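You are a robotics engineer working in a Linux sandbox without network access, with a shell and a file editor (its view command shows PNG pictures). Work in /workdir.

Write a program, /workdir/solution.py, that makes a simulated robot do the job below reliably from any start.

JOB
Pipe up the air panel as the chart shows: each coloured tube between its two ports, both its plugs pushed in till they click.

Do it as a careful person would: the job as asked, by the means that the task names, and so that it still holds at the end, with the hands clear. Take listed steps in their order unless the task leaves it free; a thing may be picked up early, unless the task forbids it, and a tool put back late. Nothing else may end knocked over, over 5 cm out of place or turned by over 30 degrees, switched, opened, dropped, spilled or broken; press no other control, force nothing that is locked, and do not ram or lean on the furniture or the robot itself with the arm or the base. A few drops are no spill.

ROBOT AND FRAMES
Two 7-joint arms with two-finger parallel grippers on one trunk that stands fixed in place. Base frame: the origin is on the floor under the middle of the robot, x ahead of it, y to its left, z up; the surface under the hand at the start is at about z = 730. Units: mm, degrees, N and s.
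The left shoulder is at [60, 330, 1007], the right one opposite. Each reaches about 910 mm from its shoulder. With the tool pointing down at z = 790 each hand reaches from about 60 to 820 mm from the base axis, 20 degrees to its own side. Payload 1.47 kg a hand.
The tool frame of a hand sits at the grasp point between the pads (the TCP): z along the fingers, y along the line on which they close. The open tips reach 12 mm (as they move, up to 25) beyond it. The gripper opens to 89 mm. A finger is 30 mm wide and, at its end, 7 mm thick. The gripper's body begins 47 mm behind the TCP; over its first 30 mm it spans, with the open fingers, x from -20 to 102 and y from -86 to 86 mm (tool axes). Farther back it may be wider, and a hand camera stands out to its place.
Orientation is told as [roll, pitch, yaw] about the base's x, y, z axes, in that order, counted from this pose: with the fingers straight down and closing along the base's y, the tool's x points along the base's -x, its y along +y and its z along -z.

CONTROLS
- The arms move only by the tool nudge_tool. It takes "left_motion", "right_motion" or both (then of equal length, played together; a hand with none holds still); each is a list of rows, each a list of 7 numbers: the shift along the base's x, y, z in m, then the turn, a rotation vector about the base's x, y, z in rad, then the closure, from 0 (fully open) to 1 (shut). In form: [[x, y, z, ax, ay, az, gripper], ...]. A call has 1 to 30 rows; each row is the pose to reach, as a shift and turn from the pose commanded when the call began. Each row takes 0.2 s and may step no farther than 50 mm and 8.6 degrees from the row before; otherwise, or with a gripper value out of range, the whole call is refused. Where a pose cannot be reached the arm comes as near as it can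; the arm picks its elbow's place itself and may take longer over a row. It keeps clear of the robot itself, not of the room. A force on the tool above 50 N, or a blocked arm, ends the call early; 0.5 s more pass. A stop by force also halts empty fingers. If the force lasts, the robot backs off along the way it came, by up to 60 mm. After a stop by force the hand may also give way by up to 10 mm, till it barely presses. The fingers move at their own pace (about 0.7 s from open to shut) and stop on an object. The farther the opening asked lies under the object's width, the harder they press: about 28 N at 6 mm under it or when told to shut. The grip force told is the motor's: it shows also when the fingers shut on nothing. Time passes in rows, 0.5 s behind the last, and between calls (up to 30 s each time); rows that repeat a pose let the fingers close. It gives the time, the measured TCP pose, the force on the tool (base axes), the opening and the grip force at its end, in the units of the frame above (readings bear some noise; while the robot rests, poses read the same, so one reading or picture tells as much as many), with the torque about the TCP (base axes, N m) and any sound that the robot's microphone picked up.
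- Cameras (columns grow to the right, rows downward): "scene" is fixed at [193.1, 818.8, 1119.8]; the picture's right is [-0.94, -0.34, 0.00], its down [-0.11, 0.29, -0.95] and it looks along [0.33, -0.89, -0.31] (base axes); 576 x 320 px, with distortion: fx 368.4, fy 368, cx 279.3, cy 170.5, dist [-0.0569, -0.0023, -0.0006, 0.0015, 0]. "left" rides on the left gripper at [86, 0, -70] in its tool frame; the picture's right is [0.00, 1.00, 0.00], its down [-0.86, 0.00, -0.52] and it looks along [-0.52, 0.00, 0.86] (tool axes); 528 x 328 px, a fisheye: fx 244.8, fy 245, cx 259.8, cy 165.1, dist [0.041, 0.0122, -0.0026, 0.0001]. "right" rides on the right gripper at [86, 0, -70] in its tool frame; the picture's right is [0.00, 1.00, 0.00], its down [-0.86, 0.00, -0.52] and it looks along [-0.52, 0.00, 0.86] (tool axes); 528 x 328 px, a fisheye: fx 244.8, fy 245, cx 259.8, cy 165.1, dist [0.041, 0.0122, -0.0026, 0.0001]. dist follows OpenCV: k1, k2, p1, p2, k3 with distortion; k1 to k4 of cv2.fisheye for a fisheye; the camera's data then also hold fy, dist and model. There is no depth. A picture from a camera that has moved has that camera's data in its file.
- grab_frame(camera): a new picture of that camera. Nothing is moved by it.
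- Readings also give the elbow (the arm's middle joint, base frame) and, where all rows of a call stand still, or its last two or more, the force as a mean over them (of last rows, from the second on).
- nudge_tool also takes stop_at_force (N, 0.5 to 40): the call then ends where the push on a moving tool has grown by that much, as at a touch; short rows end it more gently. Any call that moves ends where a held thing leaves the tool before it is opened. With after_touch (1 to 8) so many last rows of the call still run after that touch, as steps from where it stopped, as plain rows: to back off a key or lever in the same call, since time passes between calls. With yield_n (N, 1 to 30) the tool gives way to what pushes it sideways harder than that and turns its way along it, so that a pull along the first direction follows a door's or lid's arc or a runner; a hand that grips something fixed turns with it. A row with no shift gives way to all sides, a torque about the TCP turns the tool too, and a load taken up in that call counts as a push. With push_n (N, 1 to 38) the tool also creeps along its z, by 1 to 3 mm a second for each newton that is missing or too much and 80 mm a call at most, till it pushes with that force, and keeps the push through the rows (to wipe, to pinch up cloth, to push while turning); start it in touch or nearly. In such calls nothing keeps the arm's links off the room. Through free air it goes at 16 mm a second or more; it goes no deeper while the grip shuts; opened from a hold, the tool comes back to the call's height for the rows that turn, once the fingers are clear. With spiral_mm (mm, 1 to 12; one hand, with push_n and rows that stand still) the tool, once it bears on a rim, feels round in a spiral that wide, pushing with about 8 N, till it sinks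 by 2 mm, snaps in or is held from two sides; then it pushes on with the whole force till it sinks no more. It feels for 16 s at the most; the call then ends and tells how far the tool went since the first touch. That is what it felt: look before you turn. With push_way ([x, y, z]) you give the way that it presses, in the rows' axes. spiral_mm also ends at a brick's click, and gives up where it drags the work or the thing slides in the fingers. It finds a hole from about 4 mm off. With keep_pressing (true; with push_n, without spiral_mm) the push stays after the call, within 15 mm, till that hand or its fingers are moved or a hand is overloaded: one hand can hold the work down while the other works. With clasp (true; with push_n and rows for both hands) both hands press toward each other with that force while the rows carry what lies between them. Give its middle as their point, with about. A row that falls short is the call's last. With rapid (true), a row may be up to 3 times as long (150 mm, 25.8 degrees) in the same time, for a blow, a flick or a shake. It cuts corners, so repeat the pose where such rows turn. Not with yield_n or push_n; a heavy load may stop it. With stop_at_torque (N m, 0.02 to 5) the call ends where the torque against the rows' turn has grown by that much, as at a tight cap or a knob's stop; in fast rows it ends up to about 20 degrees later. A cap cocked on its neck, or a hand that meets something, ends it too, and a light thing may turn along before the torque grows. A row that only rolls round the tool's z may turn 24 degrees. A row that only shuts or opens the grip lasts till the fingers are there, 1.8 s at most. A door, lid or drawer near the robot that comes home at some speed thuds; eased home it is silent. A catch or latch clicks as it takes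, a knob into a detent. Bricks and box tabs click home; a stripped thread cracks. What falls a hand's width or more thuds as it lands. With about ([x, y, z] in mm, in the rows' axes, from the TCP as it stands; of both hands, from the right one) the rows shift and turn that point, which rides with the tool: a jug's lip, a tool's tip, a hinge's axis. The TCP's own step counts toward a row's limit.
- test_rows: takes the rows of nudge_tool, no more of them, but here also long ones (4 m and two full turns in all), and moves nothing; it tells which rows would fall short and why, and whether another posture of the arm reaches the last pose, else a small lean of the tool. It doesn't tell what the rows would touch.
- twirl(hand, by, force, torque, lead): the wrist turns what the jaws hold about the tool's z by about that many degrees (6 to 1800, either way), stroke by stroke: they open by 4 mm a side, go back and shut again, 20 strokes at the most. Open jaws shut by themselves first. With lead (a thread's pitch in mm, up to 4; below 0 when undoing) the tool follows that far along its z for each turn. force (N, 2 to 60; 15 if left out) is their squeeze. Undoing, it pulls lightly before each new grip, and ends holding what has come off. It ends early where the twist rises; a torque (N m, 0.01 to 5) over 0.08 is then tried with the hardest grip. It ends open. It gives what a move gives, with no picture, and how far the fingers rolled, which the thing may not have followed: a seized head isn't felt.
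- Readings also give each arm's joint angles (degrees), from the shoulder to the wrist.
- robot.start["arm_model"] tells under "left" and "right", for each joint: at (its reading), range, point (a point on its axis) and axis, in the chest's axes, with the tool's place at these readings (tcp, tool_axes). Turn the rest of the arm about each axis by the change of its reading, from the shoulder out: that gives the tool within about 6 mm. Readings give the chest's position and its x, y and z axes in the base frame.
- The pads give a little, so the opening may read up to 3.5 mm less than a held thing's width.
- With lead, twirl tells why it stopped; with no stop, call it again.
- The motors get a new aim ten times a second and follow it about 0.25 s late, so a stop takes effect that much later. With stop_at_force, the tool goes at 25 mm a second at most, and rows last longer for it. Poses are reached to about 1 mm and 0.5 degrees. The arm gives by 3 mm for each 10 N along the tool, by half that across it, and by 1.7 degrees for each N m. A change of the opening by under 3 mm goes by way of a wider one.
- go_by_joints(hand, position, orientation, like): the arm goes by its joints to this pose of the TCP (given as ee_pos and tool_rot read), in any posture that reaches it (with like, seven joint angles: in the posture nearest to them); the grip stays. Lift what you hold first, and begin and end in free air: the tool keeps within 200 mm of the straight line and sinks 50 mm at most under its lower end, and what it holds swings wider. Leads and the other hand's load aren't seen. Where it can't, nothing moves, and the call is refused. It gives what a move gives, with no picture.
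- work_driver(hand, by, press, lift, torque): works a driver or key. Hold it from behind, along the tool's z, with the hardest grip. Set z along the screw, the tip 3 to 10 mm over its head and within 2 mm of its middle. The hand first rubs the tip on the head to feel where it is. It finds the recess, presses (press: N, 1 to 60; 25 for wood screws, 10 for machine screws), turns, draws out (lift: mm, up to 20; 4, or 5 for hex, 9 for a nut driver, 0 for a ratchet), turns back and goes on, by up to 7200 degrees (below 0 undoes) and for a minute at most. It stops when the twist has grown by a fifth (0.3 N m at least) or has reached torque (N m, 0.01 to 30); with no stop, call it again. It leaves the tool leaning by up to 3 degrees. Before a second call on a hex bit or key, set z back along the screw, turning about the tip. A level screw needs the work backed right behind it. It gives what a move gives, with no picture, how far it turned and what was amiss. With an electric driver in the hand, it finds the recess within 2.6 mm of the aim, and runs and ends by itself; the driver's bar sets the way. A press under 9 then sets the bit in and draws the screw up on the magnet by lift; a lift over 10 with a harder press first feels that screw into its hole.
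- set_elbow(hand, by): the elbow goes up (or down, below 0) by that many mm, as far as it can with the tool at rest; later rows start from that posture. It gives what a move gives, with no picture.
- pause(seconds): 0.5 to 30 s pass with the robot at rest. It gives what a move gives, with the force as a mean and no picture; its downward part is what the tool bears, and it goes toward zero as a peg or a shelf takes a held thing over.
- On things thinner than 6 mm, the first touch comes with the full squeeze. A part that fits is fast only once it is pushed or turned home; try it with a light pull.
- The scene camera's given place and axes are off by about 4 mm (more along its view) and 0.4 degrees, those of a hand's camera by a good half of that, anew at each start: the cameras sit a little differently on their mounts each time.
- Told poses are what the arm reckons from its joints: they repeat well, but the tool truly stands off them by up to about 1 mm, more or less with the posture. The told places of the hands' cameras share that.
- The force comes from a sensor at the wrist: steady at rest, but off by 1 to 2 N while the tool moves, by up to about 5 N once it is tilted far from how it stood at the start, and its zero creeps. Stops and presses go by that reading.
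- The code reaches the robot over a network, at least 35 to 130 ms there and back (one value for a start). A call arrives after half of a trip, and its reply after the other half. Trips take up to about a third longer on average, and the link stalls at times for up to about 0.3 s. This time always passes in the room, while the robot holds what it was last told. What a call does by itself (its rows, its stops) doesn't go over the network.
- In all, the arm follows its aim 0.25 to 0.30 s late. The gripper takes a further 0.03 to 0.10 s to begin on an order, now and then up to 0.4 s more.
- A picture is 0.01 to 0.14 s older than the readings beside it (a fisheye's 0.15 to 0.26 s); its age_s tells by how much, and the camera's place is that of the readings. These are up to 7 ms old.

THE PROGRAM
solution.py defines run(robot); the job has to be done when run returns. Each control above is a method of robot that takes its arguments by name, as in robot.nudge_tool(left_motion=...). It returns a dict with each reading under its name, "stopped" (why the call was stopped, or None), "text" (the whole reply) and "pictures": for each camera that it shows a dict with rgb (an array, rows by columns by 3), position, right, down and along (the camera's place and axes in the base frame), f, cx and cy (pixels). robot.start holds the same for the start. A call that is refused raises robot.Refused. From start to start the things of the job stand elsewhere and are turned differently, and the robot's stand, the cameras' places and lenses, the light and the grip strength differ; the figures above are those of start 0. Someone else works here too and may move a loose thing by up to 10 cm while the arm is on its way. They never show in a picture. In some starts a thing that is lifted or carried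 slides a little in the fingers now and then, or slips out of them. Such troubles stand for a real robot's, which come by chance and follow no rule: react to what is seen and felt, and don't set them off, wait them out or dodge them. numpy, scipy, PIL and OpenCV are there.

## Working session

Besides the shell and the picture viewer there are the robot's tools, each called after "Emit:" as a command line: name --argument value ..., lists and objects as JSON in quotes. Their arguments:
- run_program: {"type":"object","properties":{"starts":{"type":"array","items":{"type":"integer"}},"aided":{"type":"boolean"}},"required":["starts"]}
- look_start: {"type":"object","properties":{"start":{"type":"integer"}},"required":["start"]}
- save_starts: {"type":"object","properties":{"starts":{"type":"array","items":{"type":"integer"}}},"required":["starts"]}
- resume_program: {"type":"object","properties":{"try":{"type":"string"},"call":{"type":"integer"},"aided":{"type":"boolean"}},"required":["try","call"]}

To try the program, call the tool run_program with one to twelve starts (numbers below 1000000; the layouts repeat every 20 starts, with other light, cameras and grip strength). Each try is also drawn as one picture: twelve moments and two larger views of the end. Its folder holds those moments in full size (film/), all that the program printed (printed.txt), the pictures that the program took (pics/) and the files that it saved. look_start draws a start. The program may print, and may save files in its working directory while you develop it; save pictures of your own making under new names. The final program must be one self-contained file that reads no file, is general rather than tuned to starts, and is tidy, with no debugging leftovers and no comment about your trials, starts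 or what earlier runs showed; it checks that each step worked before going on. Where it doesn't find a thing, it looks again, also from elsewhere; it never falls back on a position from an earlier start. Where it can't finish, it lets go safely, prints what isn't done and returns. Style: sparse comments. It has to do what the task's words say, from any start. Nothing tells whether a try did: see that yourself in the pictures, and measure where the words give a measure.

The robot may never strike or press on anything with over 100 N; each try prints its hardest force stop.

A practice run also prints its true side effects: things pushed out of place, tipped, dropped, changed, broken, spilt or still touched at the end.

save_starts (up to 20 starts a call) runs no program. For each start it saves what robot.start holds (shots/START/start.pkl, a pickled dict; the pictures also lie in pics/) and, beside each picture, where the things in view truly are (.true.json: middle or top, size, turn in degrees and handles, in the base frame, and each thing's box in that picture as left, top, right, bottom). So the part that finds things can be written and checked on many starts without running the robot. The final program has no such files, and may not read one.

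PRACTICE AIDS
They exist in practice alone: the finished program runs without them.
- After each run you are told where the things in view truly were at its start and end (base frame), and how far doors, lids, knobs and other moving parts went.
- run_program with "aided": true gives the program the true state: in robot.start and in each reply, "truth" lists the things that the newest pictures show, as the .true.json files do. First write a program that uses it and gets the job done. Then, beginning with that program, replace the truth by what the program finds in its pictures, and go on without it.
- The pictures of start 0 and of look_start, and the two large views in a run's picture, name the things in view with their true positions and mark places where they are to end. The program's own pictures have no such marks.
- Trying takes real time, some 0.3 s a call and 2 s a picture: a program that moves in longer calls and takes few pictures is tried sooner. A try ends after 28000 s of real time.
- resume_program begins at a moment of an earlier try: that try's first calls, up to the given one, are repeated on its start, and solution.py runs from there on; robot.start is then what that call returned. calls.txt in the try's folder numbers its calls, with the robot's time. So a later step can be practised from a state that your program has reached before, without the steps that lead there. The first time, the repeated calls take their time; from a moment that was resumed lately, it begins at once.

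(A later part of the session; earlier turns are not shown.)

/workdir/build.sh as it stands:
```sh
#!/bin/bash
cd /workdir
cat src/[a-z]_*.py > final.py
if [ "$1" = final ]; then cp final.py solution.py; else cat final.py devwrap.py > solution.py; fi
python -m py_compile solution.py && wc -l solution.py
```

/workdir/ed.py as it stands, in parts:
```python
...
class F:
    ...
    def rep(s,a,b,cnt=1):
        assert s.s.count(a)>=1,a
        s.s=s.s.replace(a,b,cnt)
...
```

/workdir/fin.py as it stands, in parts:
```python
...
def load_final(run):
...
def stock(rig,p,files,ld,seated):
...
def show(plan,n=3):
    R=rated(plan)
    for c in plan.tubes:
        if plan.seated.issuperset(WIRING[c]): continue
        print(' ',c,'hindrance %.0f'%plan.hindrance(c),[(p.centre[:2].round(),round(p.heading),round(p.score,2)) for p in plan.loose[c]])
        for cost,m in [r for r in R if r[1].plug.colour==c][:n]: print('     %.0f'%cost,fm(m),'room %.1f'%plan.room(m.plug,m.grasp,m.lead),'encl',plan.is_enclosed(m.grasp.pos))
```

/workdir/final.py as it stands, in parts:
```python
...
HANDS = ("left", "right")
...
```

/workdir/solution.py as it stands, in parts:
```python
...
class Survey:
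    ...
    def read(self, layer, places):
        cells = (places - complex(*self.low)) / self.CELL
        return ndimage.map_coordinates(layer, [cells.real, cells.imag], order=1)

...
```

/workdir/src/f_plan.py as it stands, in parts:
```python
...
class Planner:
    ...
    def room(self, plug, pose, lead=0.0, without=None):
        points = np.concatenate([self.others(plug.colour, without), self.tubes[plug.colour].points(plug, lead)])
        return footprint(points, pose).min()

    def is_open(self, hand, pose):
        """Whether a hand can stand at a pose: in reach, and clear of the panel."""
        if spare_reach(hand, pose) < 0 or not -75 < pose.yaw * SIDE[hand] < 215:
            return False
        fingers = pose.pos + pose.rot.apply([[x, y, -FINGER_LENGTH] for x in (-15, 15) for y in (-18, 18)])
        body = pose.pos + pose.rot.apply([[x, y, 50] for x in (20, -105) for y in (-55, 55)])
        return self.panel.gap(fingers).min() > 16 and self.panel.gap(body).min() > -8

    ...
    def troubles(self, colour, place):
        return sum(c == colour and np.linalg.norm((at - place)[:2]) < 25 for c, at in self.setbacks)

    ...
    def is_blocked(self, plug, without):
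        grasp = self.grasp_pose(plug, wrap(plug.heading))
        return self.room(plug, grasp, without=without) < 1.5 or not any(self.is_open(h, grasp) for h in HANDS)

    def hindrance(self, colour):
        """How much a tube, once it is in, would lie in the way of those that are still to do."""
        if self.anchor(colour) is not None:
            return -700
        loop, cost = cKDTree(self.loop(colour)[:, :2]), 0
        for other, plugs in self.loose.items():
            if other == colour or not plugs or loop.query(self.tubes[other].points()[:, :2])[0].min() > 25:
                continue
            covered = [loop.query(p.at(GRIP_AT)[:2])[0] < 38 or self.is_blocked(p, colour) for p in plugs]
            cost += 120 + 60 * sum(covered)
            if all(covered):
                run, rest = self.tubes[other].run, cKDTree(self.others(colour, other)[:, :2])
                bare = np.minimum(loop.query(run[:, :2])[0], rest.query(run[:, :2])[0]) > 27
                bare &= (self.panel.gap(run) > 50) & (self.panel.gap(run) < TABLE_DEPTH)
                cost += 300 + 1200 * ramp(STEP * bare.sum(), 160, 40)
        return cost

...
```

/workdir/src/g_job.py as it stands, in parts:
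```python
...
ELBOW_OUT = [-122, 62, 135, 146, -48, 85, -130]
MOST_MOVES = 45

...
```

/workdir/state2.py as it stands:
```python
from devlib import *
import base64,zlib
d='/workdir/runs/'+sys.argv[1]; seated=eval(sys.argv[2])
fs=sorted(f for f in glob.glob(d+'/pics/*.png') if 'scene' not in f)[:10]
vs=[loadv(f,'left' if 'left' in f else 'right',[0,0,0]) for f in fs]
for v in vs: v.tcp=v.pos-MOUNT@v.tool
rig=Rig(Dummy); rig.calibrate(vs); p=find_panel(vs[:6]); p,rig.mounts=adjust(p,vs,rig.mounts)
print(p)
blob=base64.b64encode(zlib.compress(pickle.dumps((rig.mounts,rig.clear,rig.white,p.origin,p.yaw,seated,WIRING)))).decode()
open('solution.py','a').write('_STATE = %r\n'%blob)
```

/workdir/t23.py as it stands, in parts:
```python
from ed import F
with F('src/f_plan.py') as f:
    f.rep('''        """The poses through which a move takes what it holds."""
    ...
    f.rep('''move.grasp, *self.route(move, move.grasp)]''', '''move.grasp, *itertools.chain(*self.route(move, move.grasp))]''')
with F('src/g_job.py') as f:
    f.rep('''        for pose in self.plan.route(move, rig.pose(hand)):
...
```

View /workdir/v/a.png

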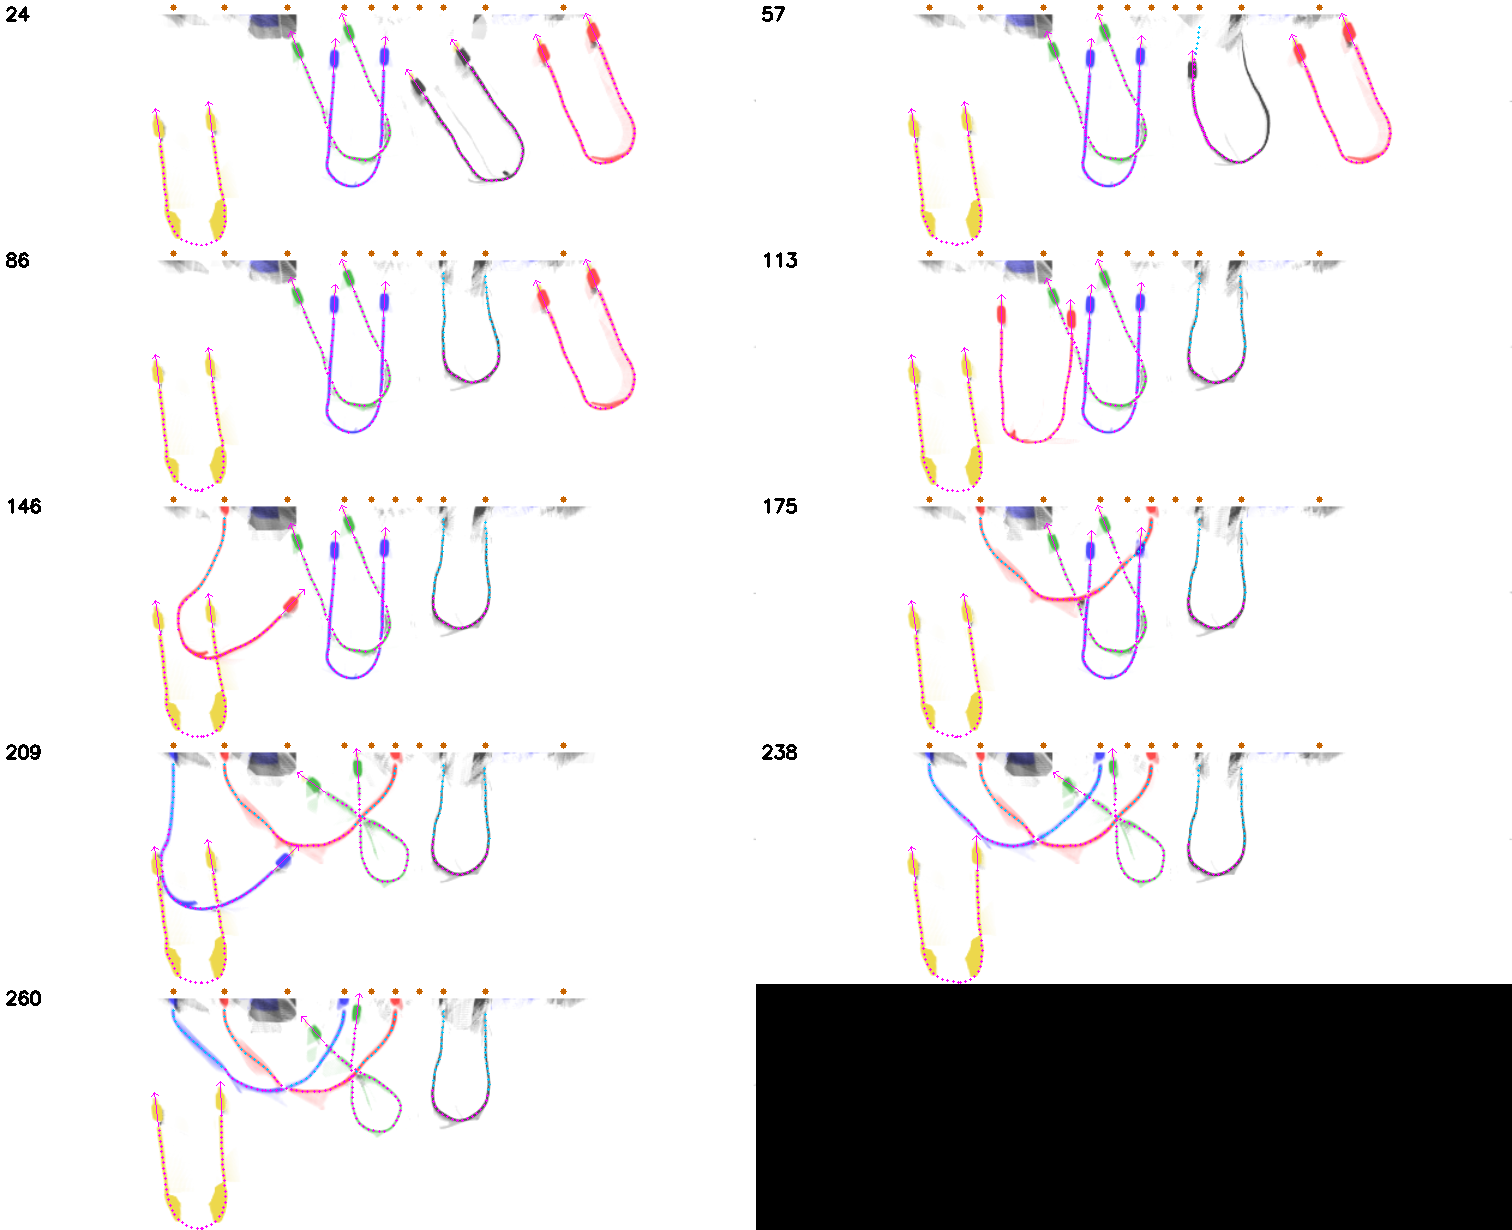

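```bash
cd /workdir && for a in 572309:212:226 671298:59:75 671298:197:211 782360:239:253 794572:218:234 794572:338:363 893473:339:349; do IFS=: read s i j <<< $a; echo "== $s"; awk -v i=$i -v j=$j '$1>=i-1 && $1<=j {if(p) printf "%s:%s%.1f ", $1, substr($4,1,1), $2-p; p=$2} END{print ""}' runs/034_start$s/calls.txt; done; grep -h -B3 -A1 "carry -> False" runs/0*/log.txt | grep -v "^--" | cut -c1-200 | tail -70
```

```text
== 572309
212:t1.5 213:n2.7 214:g0.1 215:n1.3 216:g0.1 217:n1.6 218:n3.2 219:n1.4 220:n3.6 221:n4.1 222:n6.8 223:n1.4 224:n5.6 225:n1.2 226:n2.5 
== 671298
59:t3.6 60:n2.7 61:g0.1 62:n1.3 63:g0.1 64:n1.7 65:n3.4 66:n1.4 67:n3.4 68:n2.5 69:n5.8 70:n2.4 71:n3.6 72:n1.5 73:n5.3 74:n1.3 75:n4.3 
== 671298
197:t2.3 198:n2.9 199:g0.1 200:n1.4 201:g0.2 202:n1.1 203:n3.4 204:n1.8 205:n3.7 206:n4.0 207:n7.0 208:n1.4 209:n5.7 210:n1.8 211:n2.6 
== 782360
239:t1.6 240:n3.7 241:g0.0 242:n1.5 243:g0.1 244:n1.1 245:n3.3 246:n1.5 247:n3.6 248:n3.9 249:n6.3 250:n1.4 251:n5.7 252:n1.8 253:n2.2 
== 794572
218:t1.3 219:n3.6 220:g0.1 221:n1.3 222:g0.1 223:n1.1 224:n3.3 225:n1.5 226:n3.7 227:n4.6 228:n5.6 229:n2.1 230:n13.4 231:n1.5 232:n5.6 233:n1.6 234:n2.9 
== 794572
338:t0.4 339:n2.4 340:g0.1 341:n1.3 342:g0.1 343:n1.7 344:n3.2 345:n1.5 346:n3.3 347:n1.2 348:n1.8 349:n2.3 350:n1.7 351:g0.2 352:n1.3 353:n1.0 354:n3.0 355:n3.0 356:n1.6 357:n1.7 358:n1.4 359:n1.0 360:n0.8 361:n4.2 362:n1.7 363:n2.0 
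== 893473
339:t0.4 340:n3.9 341:n1.2 342:n3.6 343:n1.4 344:n7.1 345:n7.3 346:n1.7 347:n5.6 348:n3.1 349:n2.4 
  FAULT drop
    #38 t=75 l [439.6, -180.4, 1149.7] [-0.1, -29.6, -26.6] F [-0.7, 0.3, -0.3] w 29.7 j [-69, 112, -160] thud  
    #39 t=76 l [439.6, -180.4, 1149.7] [-0.1, -29.6, -26.6] F [-0.9, 0.0, -0.4] w 0.0 j [-69, 112, -160]   
  carry -> False 
    #40 t=78 l [439.6, -180.4, 1149.7] [-0.1, -29.6, -26.6] F [-0.8, 0.0, -0.3] w 24.0 j [-69, 112, -160]   
  pick -> <blue [  5.9  -0.  -20. ] h0 r-0 s0.00> 
    #122 t=254 l [530.9, 92.5, 827.3] [0.1, -0.1, 25.2] F [-0.2, -0.1, -0.6] w 12.8 j [-24, 57, -102]   
    #123 t=259 l [517.6, 92.3, 904.1] [-0.4, 0.0, -6.9] F [0.6, 0.3, -2.2] w 12.8 j [-35, 72, -135]  stopped in row 6 (left hand): the force on the tool changed by as much 
  carry -> False 
    #124 t=265 l [516.3, 92.4, 760.8] [0.1, 0.2, -6.9] F [-0.2, 0.1, -0.4] w 12.8 j [-23, 54, -127]   
  FAULT drop
    #182 t=386 l [580.1, -70.4, 795.2] [0.0, 0.0, -0.2] F [-0.7, 0.1, -0.3] w 29.7 j [8, 46, -122]   
    #183 t=388 l [580.1, -70.4, 795.2] [0.0, 0.0, -0.2] F [-0.4, -0.3, 0.0] w 0.0 j [8, 46, -122]   
  carry -> False 
    #184 t=389 l [580.1, -70.4, 795.2] [0.0, 0.0, -0.2] F [-0.7, 0.0, -0.1] w 24.0 j [8, 46, -122]   
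  FAULT drop
    #269 t=567 r [445.1, -265.0, 1040.5] [0.2, -13.5, 4.9] F [0.0, -0.2, -0.1] w 29.7 j [-99, 130, -137] thud  
    #270 t=568 r [445.1, -265.0, 1040.5] [0.2, -13.5, 4.9] F [0.2, -0.2, 0.1] w 0.0 j [-99, 130, -137]   
  carry -> False 
    #271 t=570 r [445.1, -265.0, 1040.5] [0.2, -13.5, 4.9] F [0.1, -0.3, 0.1] w 24.0 j [-99, 130, -137]   
  FAULT drop
    #323 t=678 l [448.4, -56.2, 818.2] [0.1, -0.2, 53.7] F [0.1, 0.1, -0.6] w 29.7 j [-91, 129, -104]   
    #324 t=680 l [448.5, -56.2, 818.2] [0.0, -0.1, 53.7] F [-0.1, 0.0, -0.3] w 0.0 j [-91, 129, -104]   
  carry -> False 
    #325 t=681 l [448.5, -56.2, 818.2] [0.0, -0.1, 53.7] F [0.0, 0.1, -0.7] w 24.0 j [-91, 129, -104]   
  FAULT drop
    #37 t=74 l [465.3, -12.2, 1149.4] [-0.1, -29.4, -20.0] F [-0.2, 0.2, -0.2] w 29.5 j [-58, 119, -130] thud  
    #38 t=76 l [465.3, -12.2, 1149.4] [-0.1, -29.4, -20.0] F [0.0, 0.0, 0.0] w 0.0 j [-58, 119, -130]   
  carry -> False 
    #39 t=77 l [465.3, -12.2, 1149.4] [-0.1, -29.4, -20.0] F [-0.1, 0.3, 0.3] w 24.0 j [-58, 119, -130]   
  FAULT drop
    #206 t=421 l [462.0, 50.4, 1254.5] [0.5, -44.7, -17.6] F [-0.1, 0.3, 0.1] w 29.5 j [-103, 155, -137] thud  
    #207 t=423 l [462.0, 50.4, 1254.5] [0.5, -44.7, -17.6] F [0.0, 0.4, 0.0] w 0.0 j [-103, 155, -137]   
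  carry -> False 
    #208 t=425 l [462.0, 50.4, 1254.4] [0.5, -44.7, -17.6] F [0.0, 0.2, -0.1] w 24.0 j [-103, 155, -137]   
  FAULT drop
    #286 t=587 l [495.2, 49.3, 816.5] [-0.3, -0.1, -1.3] F [-0.2, -0.3, 0.2] w 29.5 j [-23, 62, -119]   
    #287 t=589 l [495.2, 49.3, 816.5] [-0.3, -0.1, -1.3] F [0.0, -0.3, 0.0] w 0.0 j [-23, 62, -119]   
  carry -> False 
    #288 t=590 l [495.2, 49.3, 816.5] [-0.3, -0.1, -1.3] F [-0.2, -0.2, 0.1] w 24.0 j [-23, 62, -119]   
  FAULT drop
    #340 t=684 r [440.8, 5.2, 866.9] [-0.3, 0.0, -0.1] F [-0.2, 0.7, -0.6] w 30.4 j [-108, 148, -146]   
    #341 t=685 r [440.8, 5.2, 866.9] [-0.3, 0.0, -0.1] F [-0.4, 0.7, -0.6] w 0.0 j [-108, 148, -146]   
  carry -> False 
    #342 t=687 r [440.8, 5.2, 866.9] [-0.3, 0.0, -0.1] F [-0.3, 0.5, -0.8] w 24.0 j [-108, 148, -146]   
  FAULT drop
    #37 t=72 l [464.7, -54.3, 1149.4] [-0.2, -29.4, -21.8] F [-0.1, 0.1, -0.1] w 29.6 j [-49, 109, -134] thud  
    #38 t=74 l [464.7, -54.2, 1149.4] [-0.2, -29.4, -21.8] F [0.0, 0.1, 0.0] w 0.0 j [-49, 109, -134]   
  carry -> False 
    #39 t=75 l [464.7, -54.3, 1149.5] [-0.2, -29.4, -21.8] F [-0.1, 0.0, -0.1] w 24.0 j [-49, 109, -134]   
  FAULT drop
    #186 t=398 l [464.5, -0.3, 1255.0] [0.1, -45.0, -19.3] F [0.0, 0.1, -0.2] w 29.6 j [-70, 135, -128] thud  
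    #187 t=400 l [464.5, -0.3, 1255.0] [0.1, -45.0, -19.3] F [0.1, 0.2, -0.1] w 0.0 j [-70, 135, -128]   
  carry -> False 
    #188 t=401 l [464.5, -0.3, 1255.0] [0.1, -45.0, -19.3] F [-0.1, 0.1, -0.2] w 24.0 j [-70, 135, -128]   
  FAULT drop
    #266 t=562 r [493.0, -268.4, 817.1] [-0.5, -0.1, -6.4] F [-0.1, 0.0, 0.0] w 29.6 j [-124, 132, -175]   
    #267 t=564 r [493.0, -268.3, 817.1] [-0.5, -0.1, -6.4] F [-0.3, -0.1, 0.0] w 0.0 j [-124, 132, -175]   
  carry -> False 
    #268 t=565 r [493.0, -268.3, 817.1] [-0.5, -0.1, -6.4] F [-0.2, 0.1, 0.2] w 24.0 j [-124, 132, -175]   
  FAULT drop
    #317 t=644 r [410.2, -297.4, 919.4] [-0.1, 0.0, 2.6] F [-0.6, 0.3, 0.2] w 29.6 j [-109, 120, -146] thud  
    #318 t=646 r [410.2, -297.4, 919.4] [-0.1, 0.0, 2.6] F [-0.6, 0.2, -0.1] w 0.0 j [-109, 120, -146]   
  carry -> False 
    #319 t=647 r [410.2, -297.4, 919.4] [-0.1, 0.0, 2.6] F [-0.4, 0.1, 0.2] w 24.0 j [-109, 120, -146]   
    #361 t=874 r [334.1, -254.8, 755.3] [-0.2, 0.1, -23.7] F [0.0, 0.0, 0.7] w 2.8 j [-102, 110, -120]   
  pinch -> True 
    #362 t=878 r [335.1, -255.4, 839.0] [-0.2, 0.0, -23.8] F [2.9, -0.7, -0.6] w 2.8 j [-117, 128, -113]  stopped in row 3 (right hand): the force on the tool changed by as muc 
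  carry -> False 
    #363 t=883 r [379.0, -255.0, 759.0] [0.2, 0.3, -23.7] F [-0.4, 0.1, 0.5] w 2.5 j [-67, 76, -131]   
```

```bash
cd /workdir && cat > t25.py <<'EOF'
from ed import F
with F('src/f_plan.py') as f:
    f.rep('''        return self.room(plug, grasp, without=without) < 1.5 or not any(self.is_open(h, grasp) for h in HANDS)
''', '''        if self.troubles(plug.colour, grasp.pos) or self.room(plug, grasp, without=without) < 1.5:
            return True
        return not any(self.is_open(hand, grasp) for hand in HANDS)
''')
with F('src/g_job.py') as f:
    f.rep('MOST_MOVES = 45', 'MOST_MOVES = 60')
EOF
PYTHONPATH=. python t25.py && cat > t24.py <<'EOF'
from fin import *
rig,p,S,ld=load_final('034_start782360')
c,f=S[9]
plan,sv=stock(rig,p,f,ld,[7,8,1,5,0,3])
for n in range(4):
    print('setbacks',n); show(plan,2); plan.setbacks.append(('green',np.array([563.,90,756])))
EOF
python t24.py; ./build.sh && python state2.py 034_start782360 "[7,8,1,5,0,3]"
```

```text
setbacks 0
  yellow hindrance 180 [(array([448., 250.]), 2, np.float64(0.92)), (array([430., 356.]), 7, np.float64(0.91))]
     218 left yellow y2 lead 0 port 4 at [442. 250.] to [581.  -1.] land [405. 149.] room 18.0 encl False
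     221 left yellow y2 lead 0 port 4 at [442. 250.] to [581.  -1.] land [405. 164.] room 18.0 encl False
  green hindrance 0 [(array([595.,  23.]), -7, np.float64(0.8)), (array([565.,  93.]), 41, np.float64(0.71))]
     109 right green y41 lead 0 port 9 at [560.  90.] to [ 581. -321.] land [485. -46.] room 3.9 encl True
     112 right green y41 lead 0 port 9 at [560.  90.] to [ 581. -321.] land [405. -61.] room 3.9 encl True
setbacks 1
  yellow hindrance 550 [(array([448., 250.]), 2, np.float64(0.92)), (array([430., 356.]), 7, np.float64(0.91))]
     588 left yellow y2 lead 0 port 4 at [442. 250.] to [581.  -1.] land [405. 149.] room 18.0 encl False
     591 left yellow y2 lead 0 port 4 at [442. 250.] to [581.  -1.] land [405. 164.] room 18.0 encl False
  green hindrance 0 [(array([595.,  23.]), -7, np.float64(0.8)), (array([565.,  93.]), 41, np.float64(0.71))]
     459 right green y41 lead 0 port 9 at [560.  90.] to [ 581. -321.] land [485. -46.] room 3.9 encl True
     462 right green y41 lead 0 port 9 at [560.  90.] to [ 581. -321.] land [405. -61.] room 3.9 encl True
setbacks 2
  yellow hindrance 550 [(array([448., 250.]), 2, np.float64(0.92)), (array([430., 356.]), 7, np.float64(0.91))]
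     588 left yellow y2 lead 0 port 4 at [442. 250.] to [581.  -1.] land [405. 149.] room 18.0 encl False
     591 left yellow y2 lead 0 port 4 at [442. 250.] to [581.  -1.] land [405. 164.] room 18.0 encl False
  green hindrance 0 [(array([595.,  23.]), -7, np.float64(0.8)), (array([565.,  93.]), 41, np.float64(0.71))]
     809 right green y41 lead 0 port 9 at [560.  90.] to [ 581. -321.] land [485. -46.] room 3.9 encl True
     812 right green y41 lead 0 port 9 at [560.  90.] to [ 581. -321.] land [405. -61.] room 3.9 encl True
setbacks 3
  yellow hindrance 550 [(array([448., 250.]), 2, np.float64(0.92)), (array([430., 356.]), 7, np.float64(0.91))]
     588 left yellow y2 lead 0 port 4 at [442. 250.] to [581.  -1.] land [405. 149.] room 18.0 encl False
     591 left yellow y2 lead 0 port 4 at [442. 250.] to [581.  -1.] land [405. 164.] room 18.0 encl False
  green hindrance 0 [(array([595.,  23.]), -7, np.float64(0.8)), (array([565.,  93.]), 41, np.float64(0.71))]
     837 left green y4 lead 123 port None at [448.  31.] to [338. -46.] land [485. -46.] room 11.0 encl False
     837 right green y4 lead 123 port None at [448.  31.] to [338. -46.] land [485. -46.] room 11.0 encl False
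1500 solution.py
Panel(origin=array([635.13,  -1.06, 774.79]), yaw=np.float64(-0.00937065961752497))
```

Emit:
resume_program --try "034_start782360" --call 238

```text
start 782360: the program ran to its end; ended at 1118 s after 274 calls; force stops 0; side effects: none; picture: runs/035_start782360/film.png
truly, at the start (base frame, mm): blue air tube middle [421.0, 26.0, 735.0]; blue plug middle [547.0, 61.0, 736.0], turned -92.0 degrees; blue plug middle [551.0, -22.0, 737.0], turned -92.0 degrees; red air tube middle [456.0, -377.0, 733.0]; red plug middle [556.0, -286.0, 736.0], turned -67.0 degrees; red plug middle [591.0, -369.0, 736.0], turned -67.0 degrees; yellow air tube middle [310.0, 295.0, 730.0]; yellow plug middle [430.0, 355.0, 736.0], turned -82.0 degrees; yellow plug middle [442.0, 267.0, 736.0], turned -82.0 degrees; green air tube middle [458.0, 32.0, 734.0]; green plug middle [561.0, 123.0, 736.0], turned -67.0 degrees; green plug middle [591.0, 37.0, 736.0], turned -68.0 degrees; black air tube middle [421.0, -186.0, 733.0]; black plug middle [501.0, -77.0, 736.0], turned -56.0 degrees; black plug middle [551.0, -152.0, 736.0], turned -56.0 degrees
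truly, at the end (base frame, mm): blue air tube middle [520.0, 178.0, 755.0]; blue plug middle [624.0, 330.0, 775.0], turned -89.0 degrees; blue plug middle [624.0, 45.0, 775.0], turned -89.0 degrees; red air tube middle [519.0, 102.0, 751.0]; red plug middle [624.0, 245.0, 774.0], turned -89.0 degrees; red plug middle [624.0, -40.0, 775.0], turned -90.0 degrees; yellow air tube middle [501.0, 72.0, 753.0]; yellow plug middle [624.0, 140.0, 775.0], turned -90.0 degrees; yellow plug middle [624.0, 0.0, 775.0], turned -90.0 degrees; green air tube middle [511.0, -207.0, 756.0]; green plug middle [624.0, -320.0, 775.0], turned 90.0 degrees; green plug middle [624.0, -80.0, 775.0], turned 90.0 degrees; black air tube middle [500.0, -162.0, 749.0]; black plug middle [624.0, -120.0, 774.0], turned -90.0 degrees; black plug middle [624.0, -190.0, 774.0], turned -90.0 degrees
```

```bash
cd /workdir && cp sol_v9.py solution.py; d=runs/$(ls -t runs | head -1); echo $d; cat $d/printed.txt; grep -E "SURVEY|PLAN|False|None|stopped|try_seat" $d/log.txt | cut -c1-190
```

```text
runs/035_start782360
SURVEY 1 call 7 views 4 seated [0, 1, 3, 5, 7, 8]
PLAN right green y55 lead 0 port 9 at [562.  90.] to [ 581. -321.] land [465. -46.] h-0
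    #17 t=560 r [530.8, 89.8, 890.2] [-0.2, 0.1, 31.5] F [0.3, 0.6, -1.6] w 12.8 j [-1, 101, -136]  stopped in row 4 (right hand): the force on the tool changed by as muc 
  carry -> False 
  carry_out -> False 
SURVEY 2 call 29 views 4 seated [0, 1, 3, 5, 7, 8]
PLAN right green y39 lead 0 port 9 at [559.  89.] to [ 581. -321.] land [465. -46.] h-0
    #39 t=607 r [530.7, 88.7, 888.4] [-0.2, -0.3, 26.5] F [0.8, 0.1, -2.0] w 12.8 j [0, 67, -138]  stopped in row 3 (right hand): the force on the tool changed by as muc 
  carry -> False 
  carry_out -> False 
SURVEY 3 call 50 views 4 seated [0, 1, 3, 5, 7, 8]
PLAN left yellow y1 lead 0 port 4 at [441. 250.] to [581.  -1.] land [405. 209.] h-0
    #71 t=686 l [615.0, -0.3, 793.3] [0.1, 0.3, 0.2] F [5.1, -1.1, -0.9] w 12.8 j [-3, 54, -124] snap stopped in row 11 (left hand): the force on the tool changed by as muc 
SURVEY 4 call 83 views 4 seated [0, 1, 3, 4, 5, 7, 8]
PLAN left yellow y73 lead 0 port 2 at [409. 221.] to [581. 139.]
    #100 t=740 l [617.2, 139.9, 794.9] [0.0, 0.0, -0.1] F [-0.9, 0.0, 1.5] w 12.8 j [-22, 52, -134] snap stopped in row 13 (left hand): the force on the tool changed by as muc 
SURVEY 5 call 112 views 4 seated [0, 1, 2, 3, 4, 5, 7, 8]
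PLAN right green y37 lead 135 port None at [455. -25.] to [ 386. -256.] land [ 545. -256.] h-0
SURVEY 6 call 132 views 4 seated [0, 1, 2, 3, 4, 5, 7, 8]
PLAN right green y-16 lead 0 port 9 at [ 537. -260.] to [ 581. -321.] land [465. -46.] h-0
    #153 t=882 r [617.3, -320.2, 794.8] [-0.3, 0.2, 0.0] F [-0.5, 0.5, -1.2] w 12.4 j [-47, 58, -148] snap stopped in row 13 (right hand): the force on the tool changed by as mu 
SURVEY 7 call 165 views 4 seated [0, 1, 2, 3, 4, 5, 7, 8, 9]
PLAN left green y56 lead 0 port 6 at [473. -74.] to [581. -81.]
    #182 t=930 l [614.0, -80.1, 794.9] [-0.1, 0.4, 0.3] F [4.3, -0.9, -1.2] w 12.8 j [14, 45, -126] snap stopped in row 10 (left hand): the force on the tool changed by as muc 
SURVEY 8 call 195 views 4 seated [0, 1, 2, 3, 4, 5, 6, 7, 8, 9]
PLAN None
    #200 t=964 l [607.7, 329.5, 794.6] [0.1, 0.2, -0.1] F [0.0, 1.3, 0.1] w 13.3 j [-54, 67, -144]  stopped in row 7 (left hand): the force on the tool changed by as much 
    #201 t=966 l [609.2, 329.5, 793.5] [0.2, 1.0, 0.0] F [3.6, 2.0, 0.2] w 12.8 j [-54, 67, -145]  stopped in row 8 (left hand): the force on the tool changed by as much 
  try_seat -> True 
    #212 t=989 l [608.2, 44.7, 794.1] [-0.1, -0.2, 0.2] F [1.0, 1.8, 0.1] w 12.8 j [-9, 51, -127]  stopped in row 6 (left hand): the force on the tool changed by as much 
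    #213 t=991 l [609.1, 44.4, 793.5] [0.3, 0.6, 0.1] F [0.5, 1.6, 0.0] w 13.3 j [-8, 51, -127]  stopped in row 8 (left hand): the force on the tool changed by as much 
  try_seat -> True 
    #224 t=1014 l [607.8, 244.3, 795.3] [0.3, 0.2, 0.3] F [1.1, 0.8, 0.0] w 12.8 j [-41, 61, -138]  stopped in row 5 (left hand): the force on the tool changed by as much 
    #225 t=1017 l [610.7, 244.6, 793.0] [0.4, 1.2, 0.3] F [2.2, 0.4, -0.1] w 12.8 j [-40, 60, -139]  stopped in row 9 (left hand): the force on the tool changed by as much 
  try_seat -> True 
    #236 t=1040 r [607.8, -40.9, 794.9] [0.0, -0.1, -0.1] F [-0.5, 0.4, 0.3] w 12.8 j [-122, 140, -171]  stopped in row 5 (right hand): the force on the tool changed by as muc 
    #237 t=1042 r [608.8, -40.7, 794.0] [0.0, 0.8, -0.1] F [-0.5, 0.4, -0.2] w 12.8 j [-123, 140, -171]  stopped in row 7 (right hand): the force on the tool changed by as muc 
  try_seat -> True 
    #248 t=1068 r [607.4, -190.9, 795.1] [0.4, -0.4, 0.1] F [-1.1, 0.9, 0.0] w 13.3 j [-29, 51, -139]  stopped in row 7 (right hand): the force on the tool changed by as muc 
    #249 t=1070 r [609.3, -190.6, 793.5] [0.1, 0.9, 0.2] F [1.3, 2.1, -0.3] w 12.8 j [-28, 51, -140]  stopped in row 8 (right hand): the force on the tool changed by as muc 
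  try_seat -> True 
    #260 t=1093 r [607.8, -120.8, 795.0] [0.4, 0.0, 0.0] F [-1.0, 0.8, 0.6] w 12.8 j [-18, 49, -134]  stopped in row 7 (right hand): the force on the tool changed by as muc 
    #261 t=1096 r [610.6, -120.6, 793.2] [0.3, 0.9, 0.3] F [1.4, 2.0, -0.2] w 12.8 j [-18, 48, -135]  stopped in row 9 (right hand): the force on the tool changed by as muc 
  try_seat -> True 
SURVEY 9 call 274 views 4 seated [0, 1, 2, 3, 4, 5, 6, 7, 8, 9]
PLAN None
```

```bash
cd /workdir && cp src_v9/f_plan.py src/f_plan.py && cat > t25.py <<'EOF'
from ed import F
with F('src/f_plan.py') as f:
    f.rep('''            cost += 120 + 60 * sum(covered)
''', '''            cost += 120 + 60 * sum(covered)
            if all(c != colour for _, c, _ in self.tubes[other].crossings):
                cost += 350 * min(sum(c == other for c, _ in self.setbacks), 4)
''')
EOF
PYTHONPATH=. python t25.py && diff -r src_v9 src; python t24.py | cut -c1-120; ./build.sh && python state2.py 034_start782360 "[7,8,1,5,0,3]"
```

```text
diff -r src_v9/f_plan.py src/f_plan.py
279a280,281
>             if all(c != colour for _, c, _ in self.tubes[other].crossings):
>                 cost += 350 * min(sum(c == other for c, _ in self.setbacks), 4)
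diff -r src_v9/g_job.py src/g_job.py
9c9
< MOST_MOVES = 45
---
> MOST_MOVES = 60
setbacks 0
  yellow hindrance 180 [(array([448., 250.]), 2, np.float64(0.92)), (array([430., 356.]), 7, np.float64(0.91))]
     218 left yellow y2 lead 0 port 4 at [442. 250.] to [581.  -1.] land [405. 149.] room 18.0 encl False
     221 left yellow y2 lead 0 port 4 at [442. 250.] to [581.  -1.] land [405. 164.] room 18.0 encl False
  green hindrance 0 [(array([595.,  23.]), -7, np.float64(0.8)), (array([565.,  93.]), 41, np.float64(0.71))]
     109 right green y41 lead 0 port 9 at [560.  90.] to [ 581. -321.] land [485. -46.] room 3.9 encl True
     112 right green y41 lead 0 port 9 at [560.  90.] to [ 581. -321.] land [405. -61.] room 3.9 encl True
setbacks 1
  yellow hindrance 530 [(array([448., 250.]), 2, np.float64(0.92)), (array([430., 356.]), 7, np.float64(0.91))]
     568 left yellow y2 lead 0 port 4 at [442. 250.] to [581.  -1.] land [405. 149.] room 18.0 encl False
     571 left yellow y2 lead 0 port 4 at [442. 250.] to [581.  -1.] land [405. 164.] room 18.0 encl False
  green hindrance 0 [(array([595.,  23.]), -7, np.float64(0.8)), (array([565.,  93.]), 41, np.float64(0.71))]
     459 right green y41 lead 0 port 9 at [560.  90.] to [ 581. -321.] land [485. -46.] room 3.9 encl True
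     462 right green y41 lead 0 port 9 at [560.  90.] to [ 581. -321.] land [405. -61.] room 3.9 encl True
setbacks 2
  yellow hindrance 880 [(array([448., 250.]), 2, np.float64(0.92)), (array([430., 356.]), 7, np.float64(0.91))]
     918 left yellow y2 lead 0 port 4 at [442. 250.] to [581.  -1.] land [405. 149.] room 18.0 encl False
     921 left yellow y2 lead 0 port 4 at [442. 250.] to [581.  -1.] land [405. 164.] room 18.0 encl False
  green hindrance 0 [(array([595.,  23.]), -7, np.float64(0.8)), (array([565.,  93.]), 41, np.float64(0.71))]
     809 right green y41 lead 0 port 9 at [560.  90.] to [ 581. -321.] land [485. -46.] room 3.9 encl True
     812 right green y41 lead 0 port 9 at [560.  90.] to [ 581. -321.] land [405. -61.] room 3.9 encl True
setbacks 3
  yellow hindrance 1230 [(array([448., 250.]), 2, np.float64(0.92)), (array([430., 356.]), 7, np.float64(0.91))]
     1268 left yellow y2 lead 0 port 4 at [442. 250.] to [581.  -1.] land [405. 149.] room 18.0 encl False
     1271 left yellow y2 lead 0 port 4 at [442. 250.] to [581.  -1.] land [405. 164.] room 18.0 encl False
  green hindrance 0 [(array([595.,  23.]), -7, np.float64(0.8)), (array([565.,  93.]), 41, np.float64(0.71))]
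     837 left green y4 lead 123 port None at [448.  31.] to [338. -46.] land [485. -46.] room 11.0 encl False
     837 right green y4 lead 123 port None at [448.  31.] to [338. -46.] land [485. -46.] room 11.0 encl False
1500 solution.py
Panel(origin=array([635.13,  -1.06, 774.79]), yaw=np.float64(-0.00937065961752497))
```

Emit:
resume_program --try "034_start782360" --call 238

```text
start 782360: the program ran to its end; ended at 1176 s after 296 calls; force stops 0; side effects: none; picture: runs/036_start782360/film.png
truly, at the start (base frame, mm): blue air tube middle [421.0, 26.0, 735.0]; blue plug middle [547.0, 61.0, 736.0], turned -92.0 degrees; blue plug middle [551.0, -22.0, 737.0], turned -92.0 degrees; red air tube middle [456.0, -377.0, 733.0]; red plug middle [556.0, -286.0, 736.0], turned -67.0 degrees; red plug middle [591.0, -369.0, 736.0], turned -67.0 degrees; yellow air tube middle [310.0, 295.0, 730.0]; yellow plug middle [430.0, 355.0, 736.0], turned -82.0 degrees; yellow plug middle [442.0, 267.0, 736.0], turned -82.0 degrees; green air tube middle [458.0, 32.0, 734.0]; green plug middle [561.0, 123.0, 736.0], turned -67.0 degrees; green plug middle [591.0, 37.0, 736.0], turned -68.0 degrees; black air tube middle [421.0, -186.0, 733.0]; black plug middle [501.0, -77.0, 736.0], turned -56.0 degrees; black plug middle [551.0, -152.0, 736.0], turned -56.0 degrees
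truly, at the end (base frame, mm): blue air tube middle [520.0, 178.0, 756.0]; blue plug middle [624.0, 330.0, 774.0], turned -90.0 degrees; blue plug middle [624.0, 45.0, 774.0], turned -89.0 degrees; red air tube middle [519.0, 102.0, 751.0]; red plug middle [624.0, 245.0, 775.0], turned -89.0 degrees; red plug middle [624.0, -40.0, 774.0], turned -90.0 degrees; yellow air tube middle [501.0, 75.0, 752.0]; yellow plug middle [624.0, 140.0, 775.0], turned -90.0 degrees; yellow plug middle [624.0, 0.0, 775.0], turned -90.0 degrees; green air tube middle [533.0, -202.0, 759.0]; green plug middle [624.0, -320.0, 775.0], turned 90.0 degrees; green plug middle [624.0, -80.0, 775.0], turned 90.0 degrees; black air tube middle [501.0, -151.0, 749.0]; black plug middle [624.0, -120.0, 775.0], turned -90.0 degrees; black plug middle [624.0, -190.0, 774.0], turned -90.0 degrees
```

```bash
cd /workdir && cp sol_v9.py solution.py; d=runs/$(ls -t runs | head -1); echo $d; cat $d/printed.txt; grep -E "SURVEY|PLAN|False|None|try_seat" $d/log.txt | cut -c1-190
```

```text
runs/036_start782360
SURVEY 1 call 7 views 4 seated [0, 1, 3, 5, 7, 8]
PLAN right green y55 lead 0 port 9 at [562.  90.] to [ 581. -321.] land [465. -46.] h-0
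  carry -> False 
  carry_out -> False 
SURVEY 2 call 29 views 4 seated [0, 1, 3, 5, 7, 8]
PLAN right green y39 lead 0 port 9 at [558.  90.] to [ 581. -321.] land [465. -46.] h-0
  carry -> False 
  carry_out -> False 
SURVEY 3 call 50 views 4 seated [0, 1, 3, 5, 7, 8]
PLAN right green y43 lead 0 port 9 at [560.  87.] to [ 581. -321.] land [465. -46.] h-0
  carry -> False 
  carry_out -> False 
SURVEY 4 call 71 views 4 seated [0, 1, 3, 5, 7, 8]
PLAN left green y1 lead 135 port None at [438.  55.] to [326. -46.] land [485. -46.] h-0
SURVEY 5 call 91 views 4 seated [0, 1, 3, 5, 7, 8]
PLAN right green y9 lead 0 port 6 at [478. -38.] to [581. -81.] land [ 525. -316.] h-0
SURVEY 6 call 124 views 4 seated [0, 1, 3, 5, 6, 7, 8]
PLAN right green y-76 lead 0 port 9 at [ 409. -290.] to [ 581. -321.]
SURVEY 7 call 154 views 4 seated [0, 1, 3, 5, 6, 7, 8, 9]
PLAN left yellow y7 lead 0 port 2 at [422. 355.] to [581. 139.] land [425.  -1.] h-0
SURVEY 8 call 188 views 4 seated [0, 1, 2, 3, 5, 6, 7, 8, 9]
PLAN left yellow y-57 lead 0 port 4 at [423.   6.] to [581.  -1.]
SURVEY 9 call 217 views 4 seated [0, 1, 2, 3, 4, 5, 6, 7, 8, 9]
PLAN None
  try_seat -> True 
  try_seat -> True 
  try_seat -> True 
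  try_seat -> True 
  try_seat -> True 
  try_seat -> True 
SURVEY 10 call 296 views 4 seated [0, 1, 2, 3, 4, 5, 6, 7, 8, 9]
PLAN None
```

```bash
cd /workdir && ./build.sh final && rm -rf src_v10 && cp -r src src_v10 && cp solution.py sol_v10.py && md5sum solution.py && grep -n -E "open\(|truth|pickle|imwrite|imread|print\(|TODO|debug|start [0-9]" solution.py; grep -n "#" solution.py | cut -c1-150; python - <<'EOF'
import ast,re,collections
src=open('/workdir/solution.py').read(); t=ast.parse(src)
names=collections.Counter(re.findall(r'[A-Za-z_]\w*',src))
defs=[n.name for n in ast.walk(t) if isinstance(n,(ast.FunctionDef,ast.ClassDef))]+[x.id for n in t.body if isinstance(n,ast.Assign) for x in ast.walk(n.targets[0]) if isinstance(x,ast.Name)]+[a.asname or a.name for n in t.body if isinstance(n,(ast.Import,ast.ImportFrom)) for a in n.names]
print('unused:',[d for d in defs if names[d]<2])
EOF
```

```text
1362 solution.py
0627086044e46a0b2b0dc47a645e0bd3  solution.py
784:def footprint(points, pose):
894:        return footprint(points, pose).min()
896:    def is_open(self, hand, pose):
961:            if room < -SHOVE / 2 or not self.is_open(hand, grasp):
971:                            if self.is_open(hand, self.touch_pose(site)))
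981:                    if flip or site.heading != self.panel.yaw or not self.is_open(hand, self.touch_pose(landing)):
983:                if self.is_open(hand, end):
1003:                if room > -SHOVE and self.is_open(hand, grasp):
1011:                    if far < 30 or self.panel.gap(end.pos) > TABLE_DEPTH or not self.is_open(hand, end):
1023:        return self.room(plug, grasp, without=without) < 1.5 or not any(self.is_open(h, grasp) for h in HANDS)
1335:            print("Not done: the panel's ports were not found.")
1339:            print("Not done: the chart could not be read.")
1358:            print(f"Not done: the {colours[k]} tube is not in port {PORT_NAMES[k]}.")
23:# The panel's ports from left to right: offset along its face, and their common height.
27:TABLE_DEPTH = 310.0  # so far before the face there is surely table
29:# Chroma of each tube colour against the grey table; black has none.
54:# ---------------------------------------------------------------- pictures
122:FINGER_DEPTH = 2.5  # the pads' rounded edges make the fingers look this much nearer
173:# ---------------------------------------------------------------- panel and chart
282:    # The dots are spaced like the ports, seen in perspective.
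294:# ---------------------------------------------------------------- plugs and tubes
296:# A plug along its axis, from its middle: brass stem, coloured body, ferrule and the tube's first bit.
300:STEP = 3.0  # between the points of a tube's run
324:    crossings: list = field(default_factory=list)  # index along the run, other colour, whether it lies on top
596:# ---------------------------------------------------------------- the robot
758:# ---------------------------------------------------------------- planning
760:GRIP_AT = -6.0  # where along a plug the fingers take it
761:GRIP_DEPTH = 20.0  # a held plug's axis lies so far beyond the TCP
763:NARROW = 22.0  # finger opening among the tubes
764:SHOVE = 12.0  # as a last resort the fingers push other tubes aside by so much
766:STANDOFF = 24.0  # of a plug's tip from the face, where it is lined up
768:LEAN = -45.0  # of the hand from which a tube hangs
769:HANG = 491.0  # from that hand down to the far plug's tip
813:    # ---- poses and paths
887:    # ---- what is in the way
912:    # ---- choosing
1061:# ---------------------------------------------------------------- the job
1063:GUARD = 4.0  # a plug's latch holds about twice this pull
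1064:LEAST_PLUG, MOST_PLUG = 11.0, 14.5  # finger opening on a plug's body
1065:GIVE = 0.45  # of the arm behind a plug, in mm for each newton
1076:    # ---- looking
1174:    # ---- handling
unused: []
```

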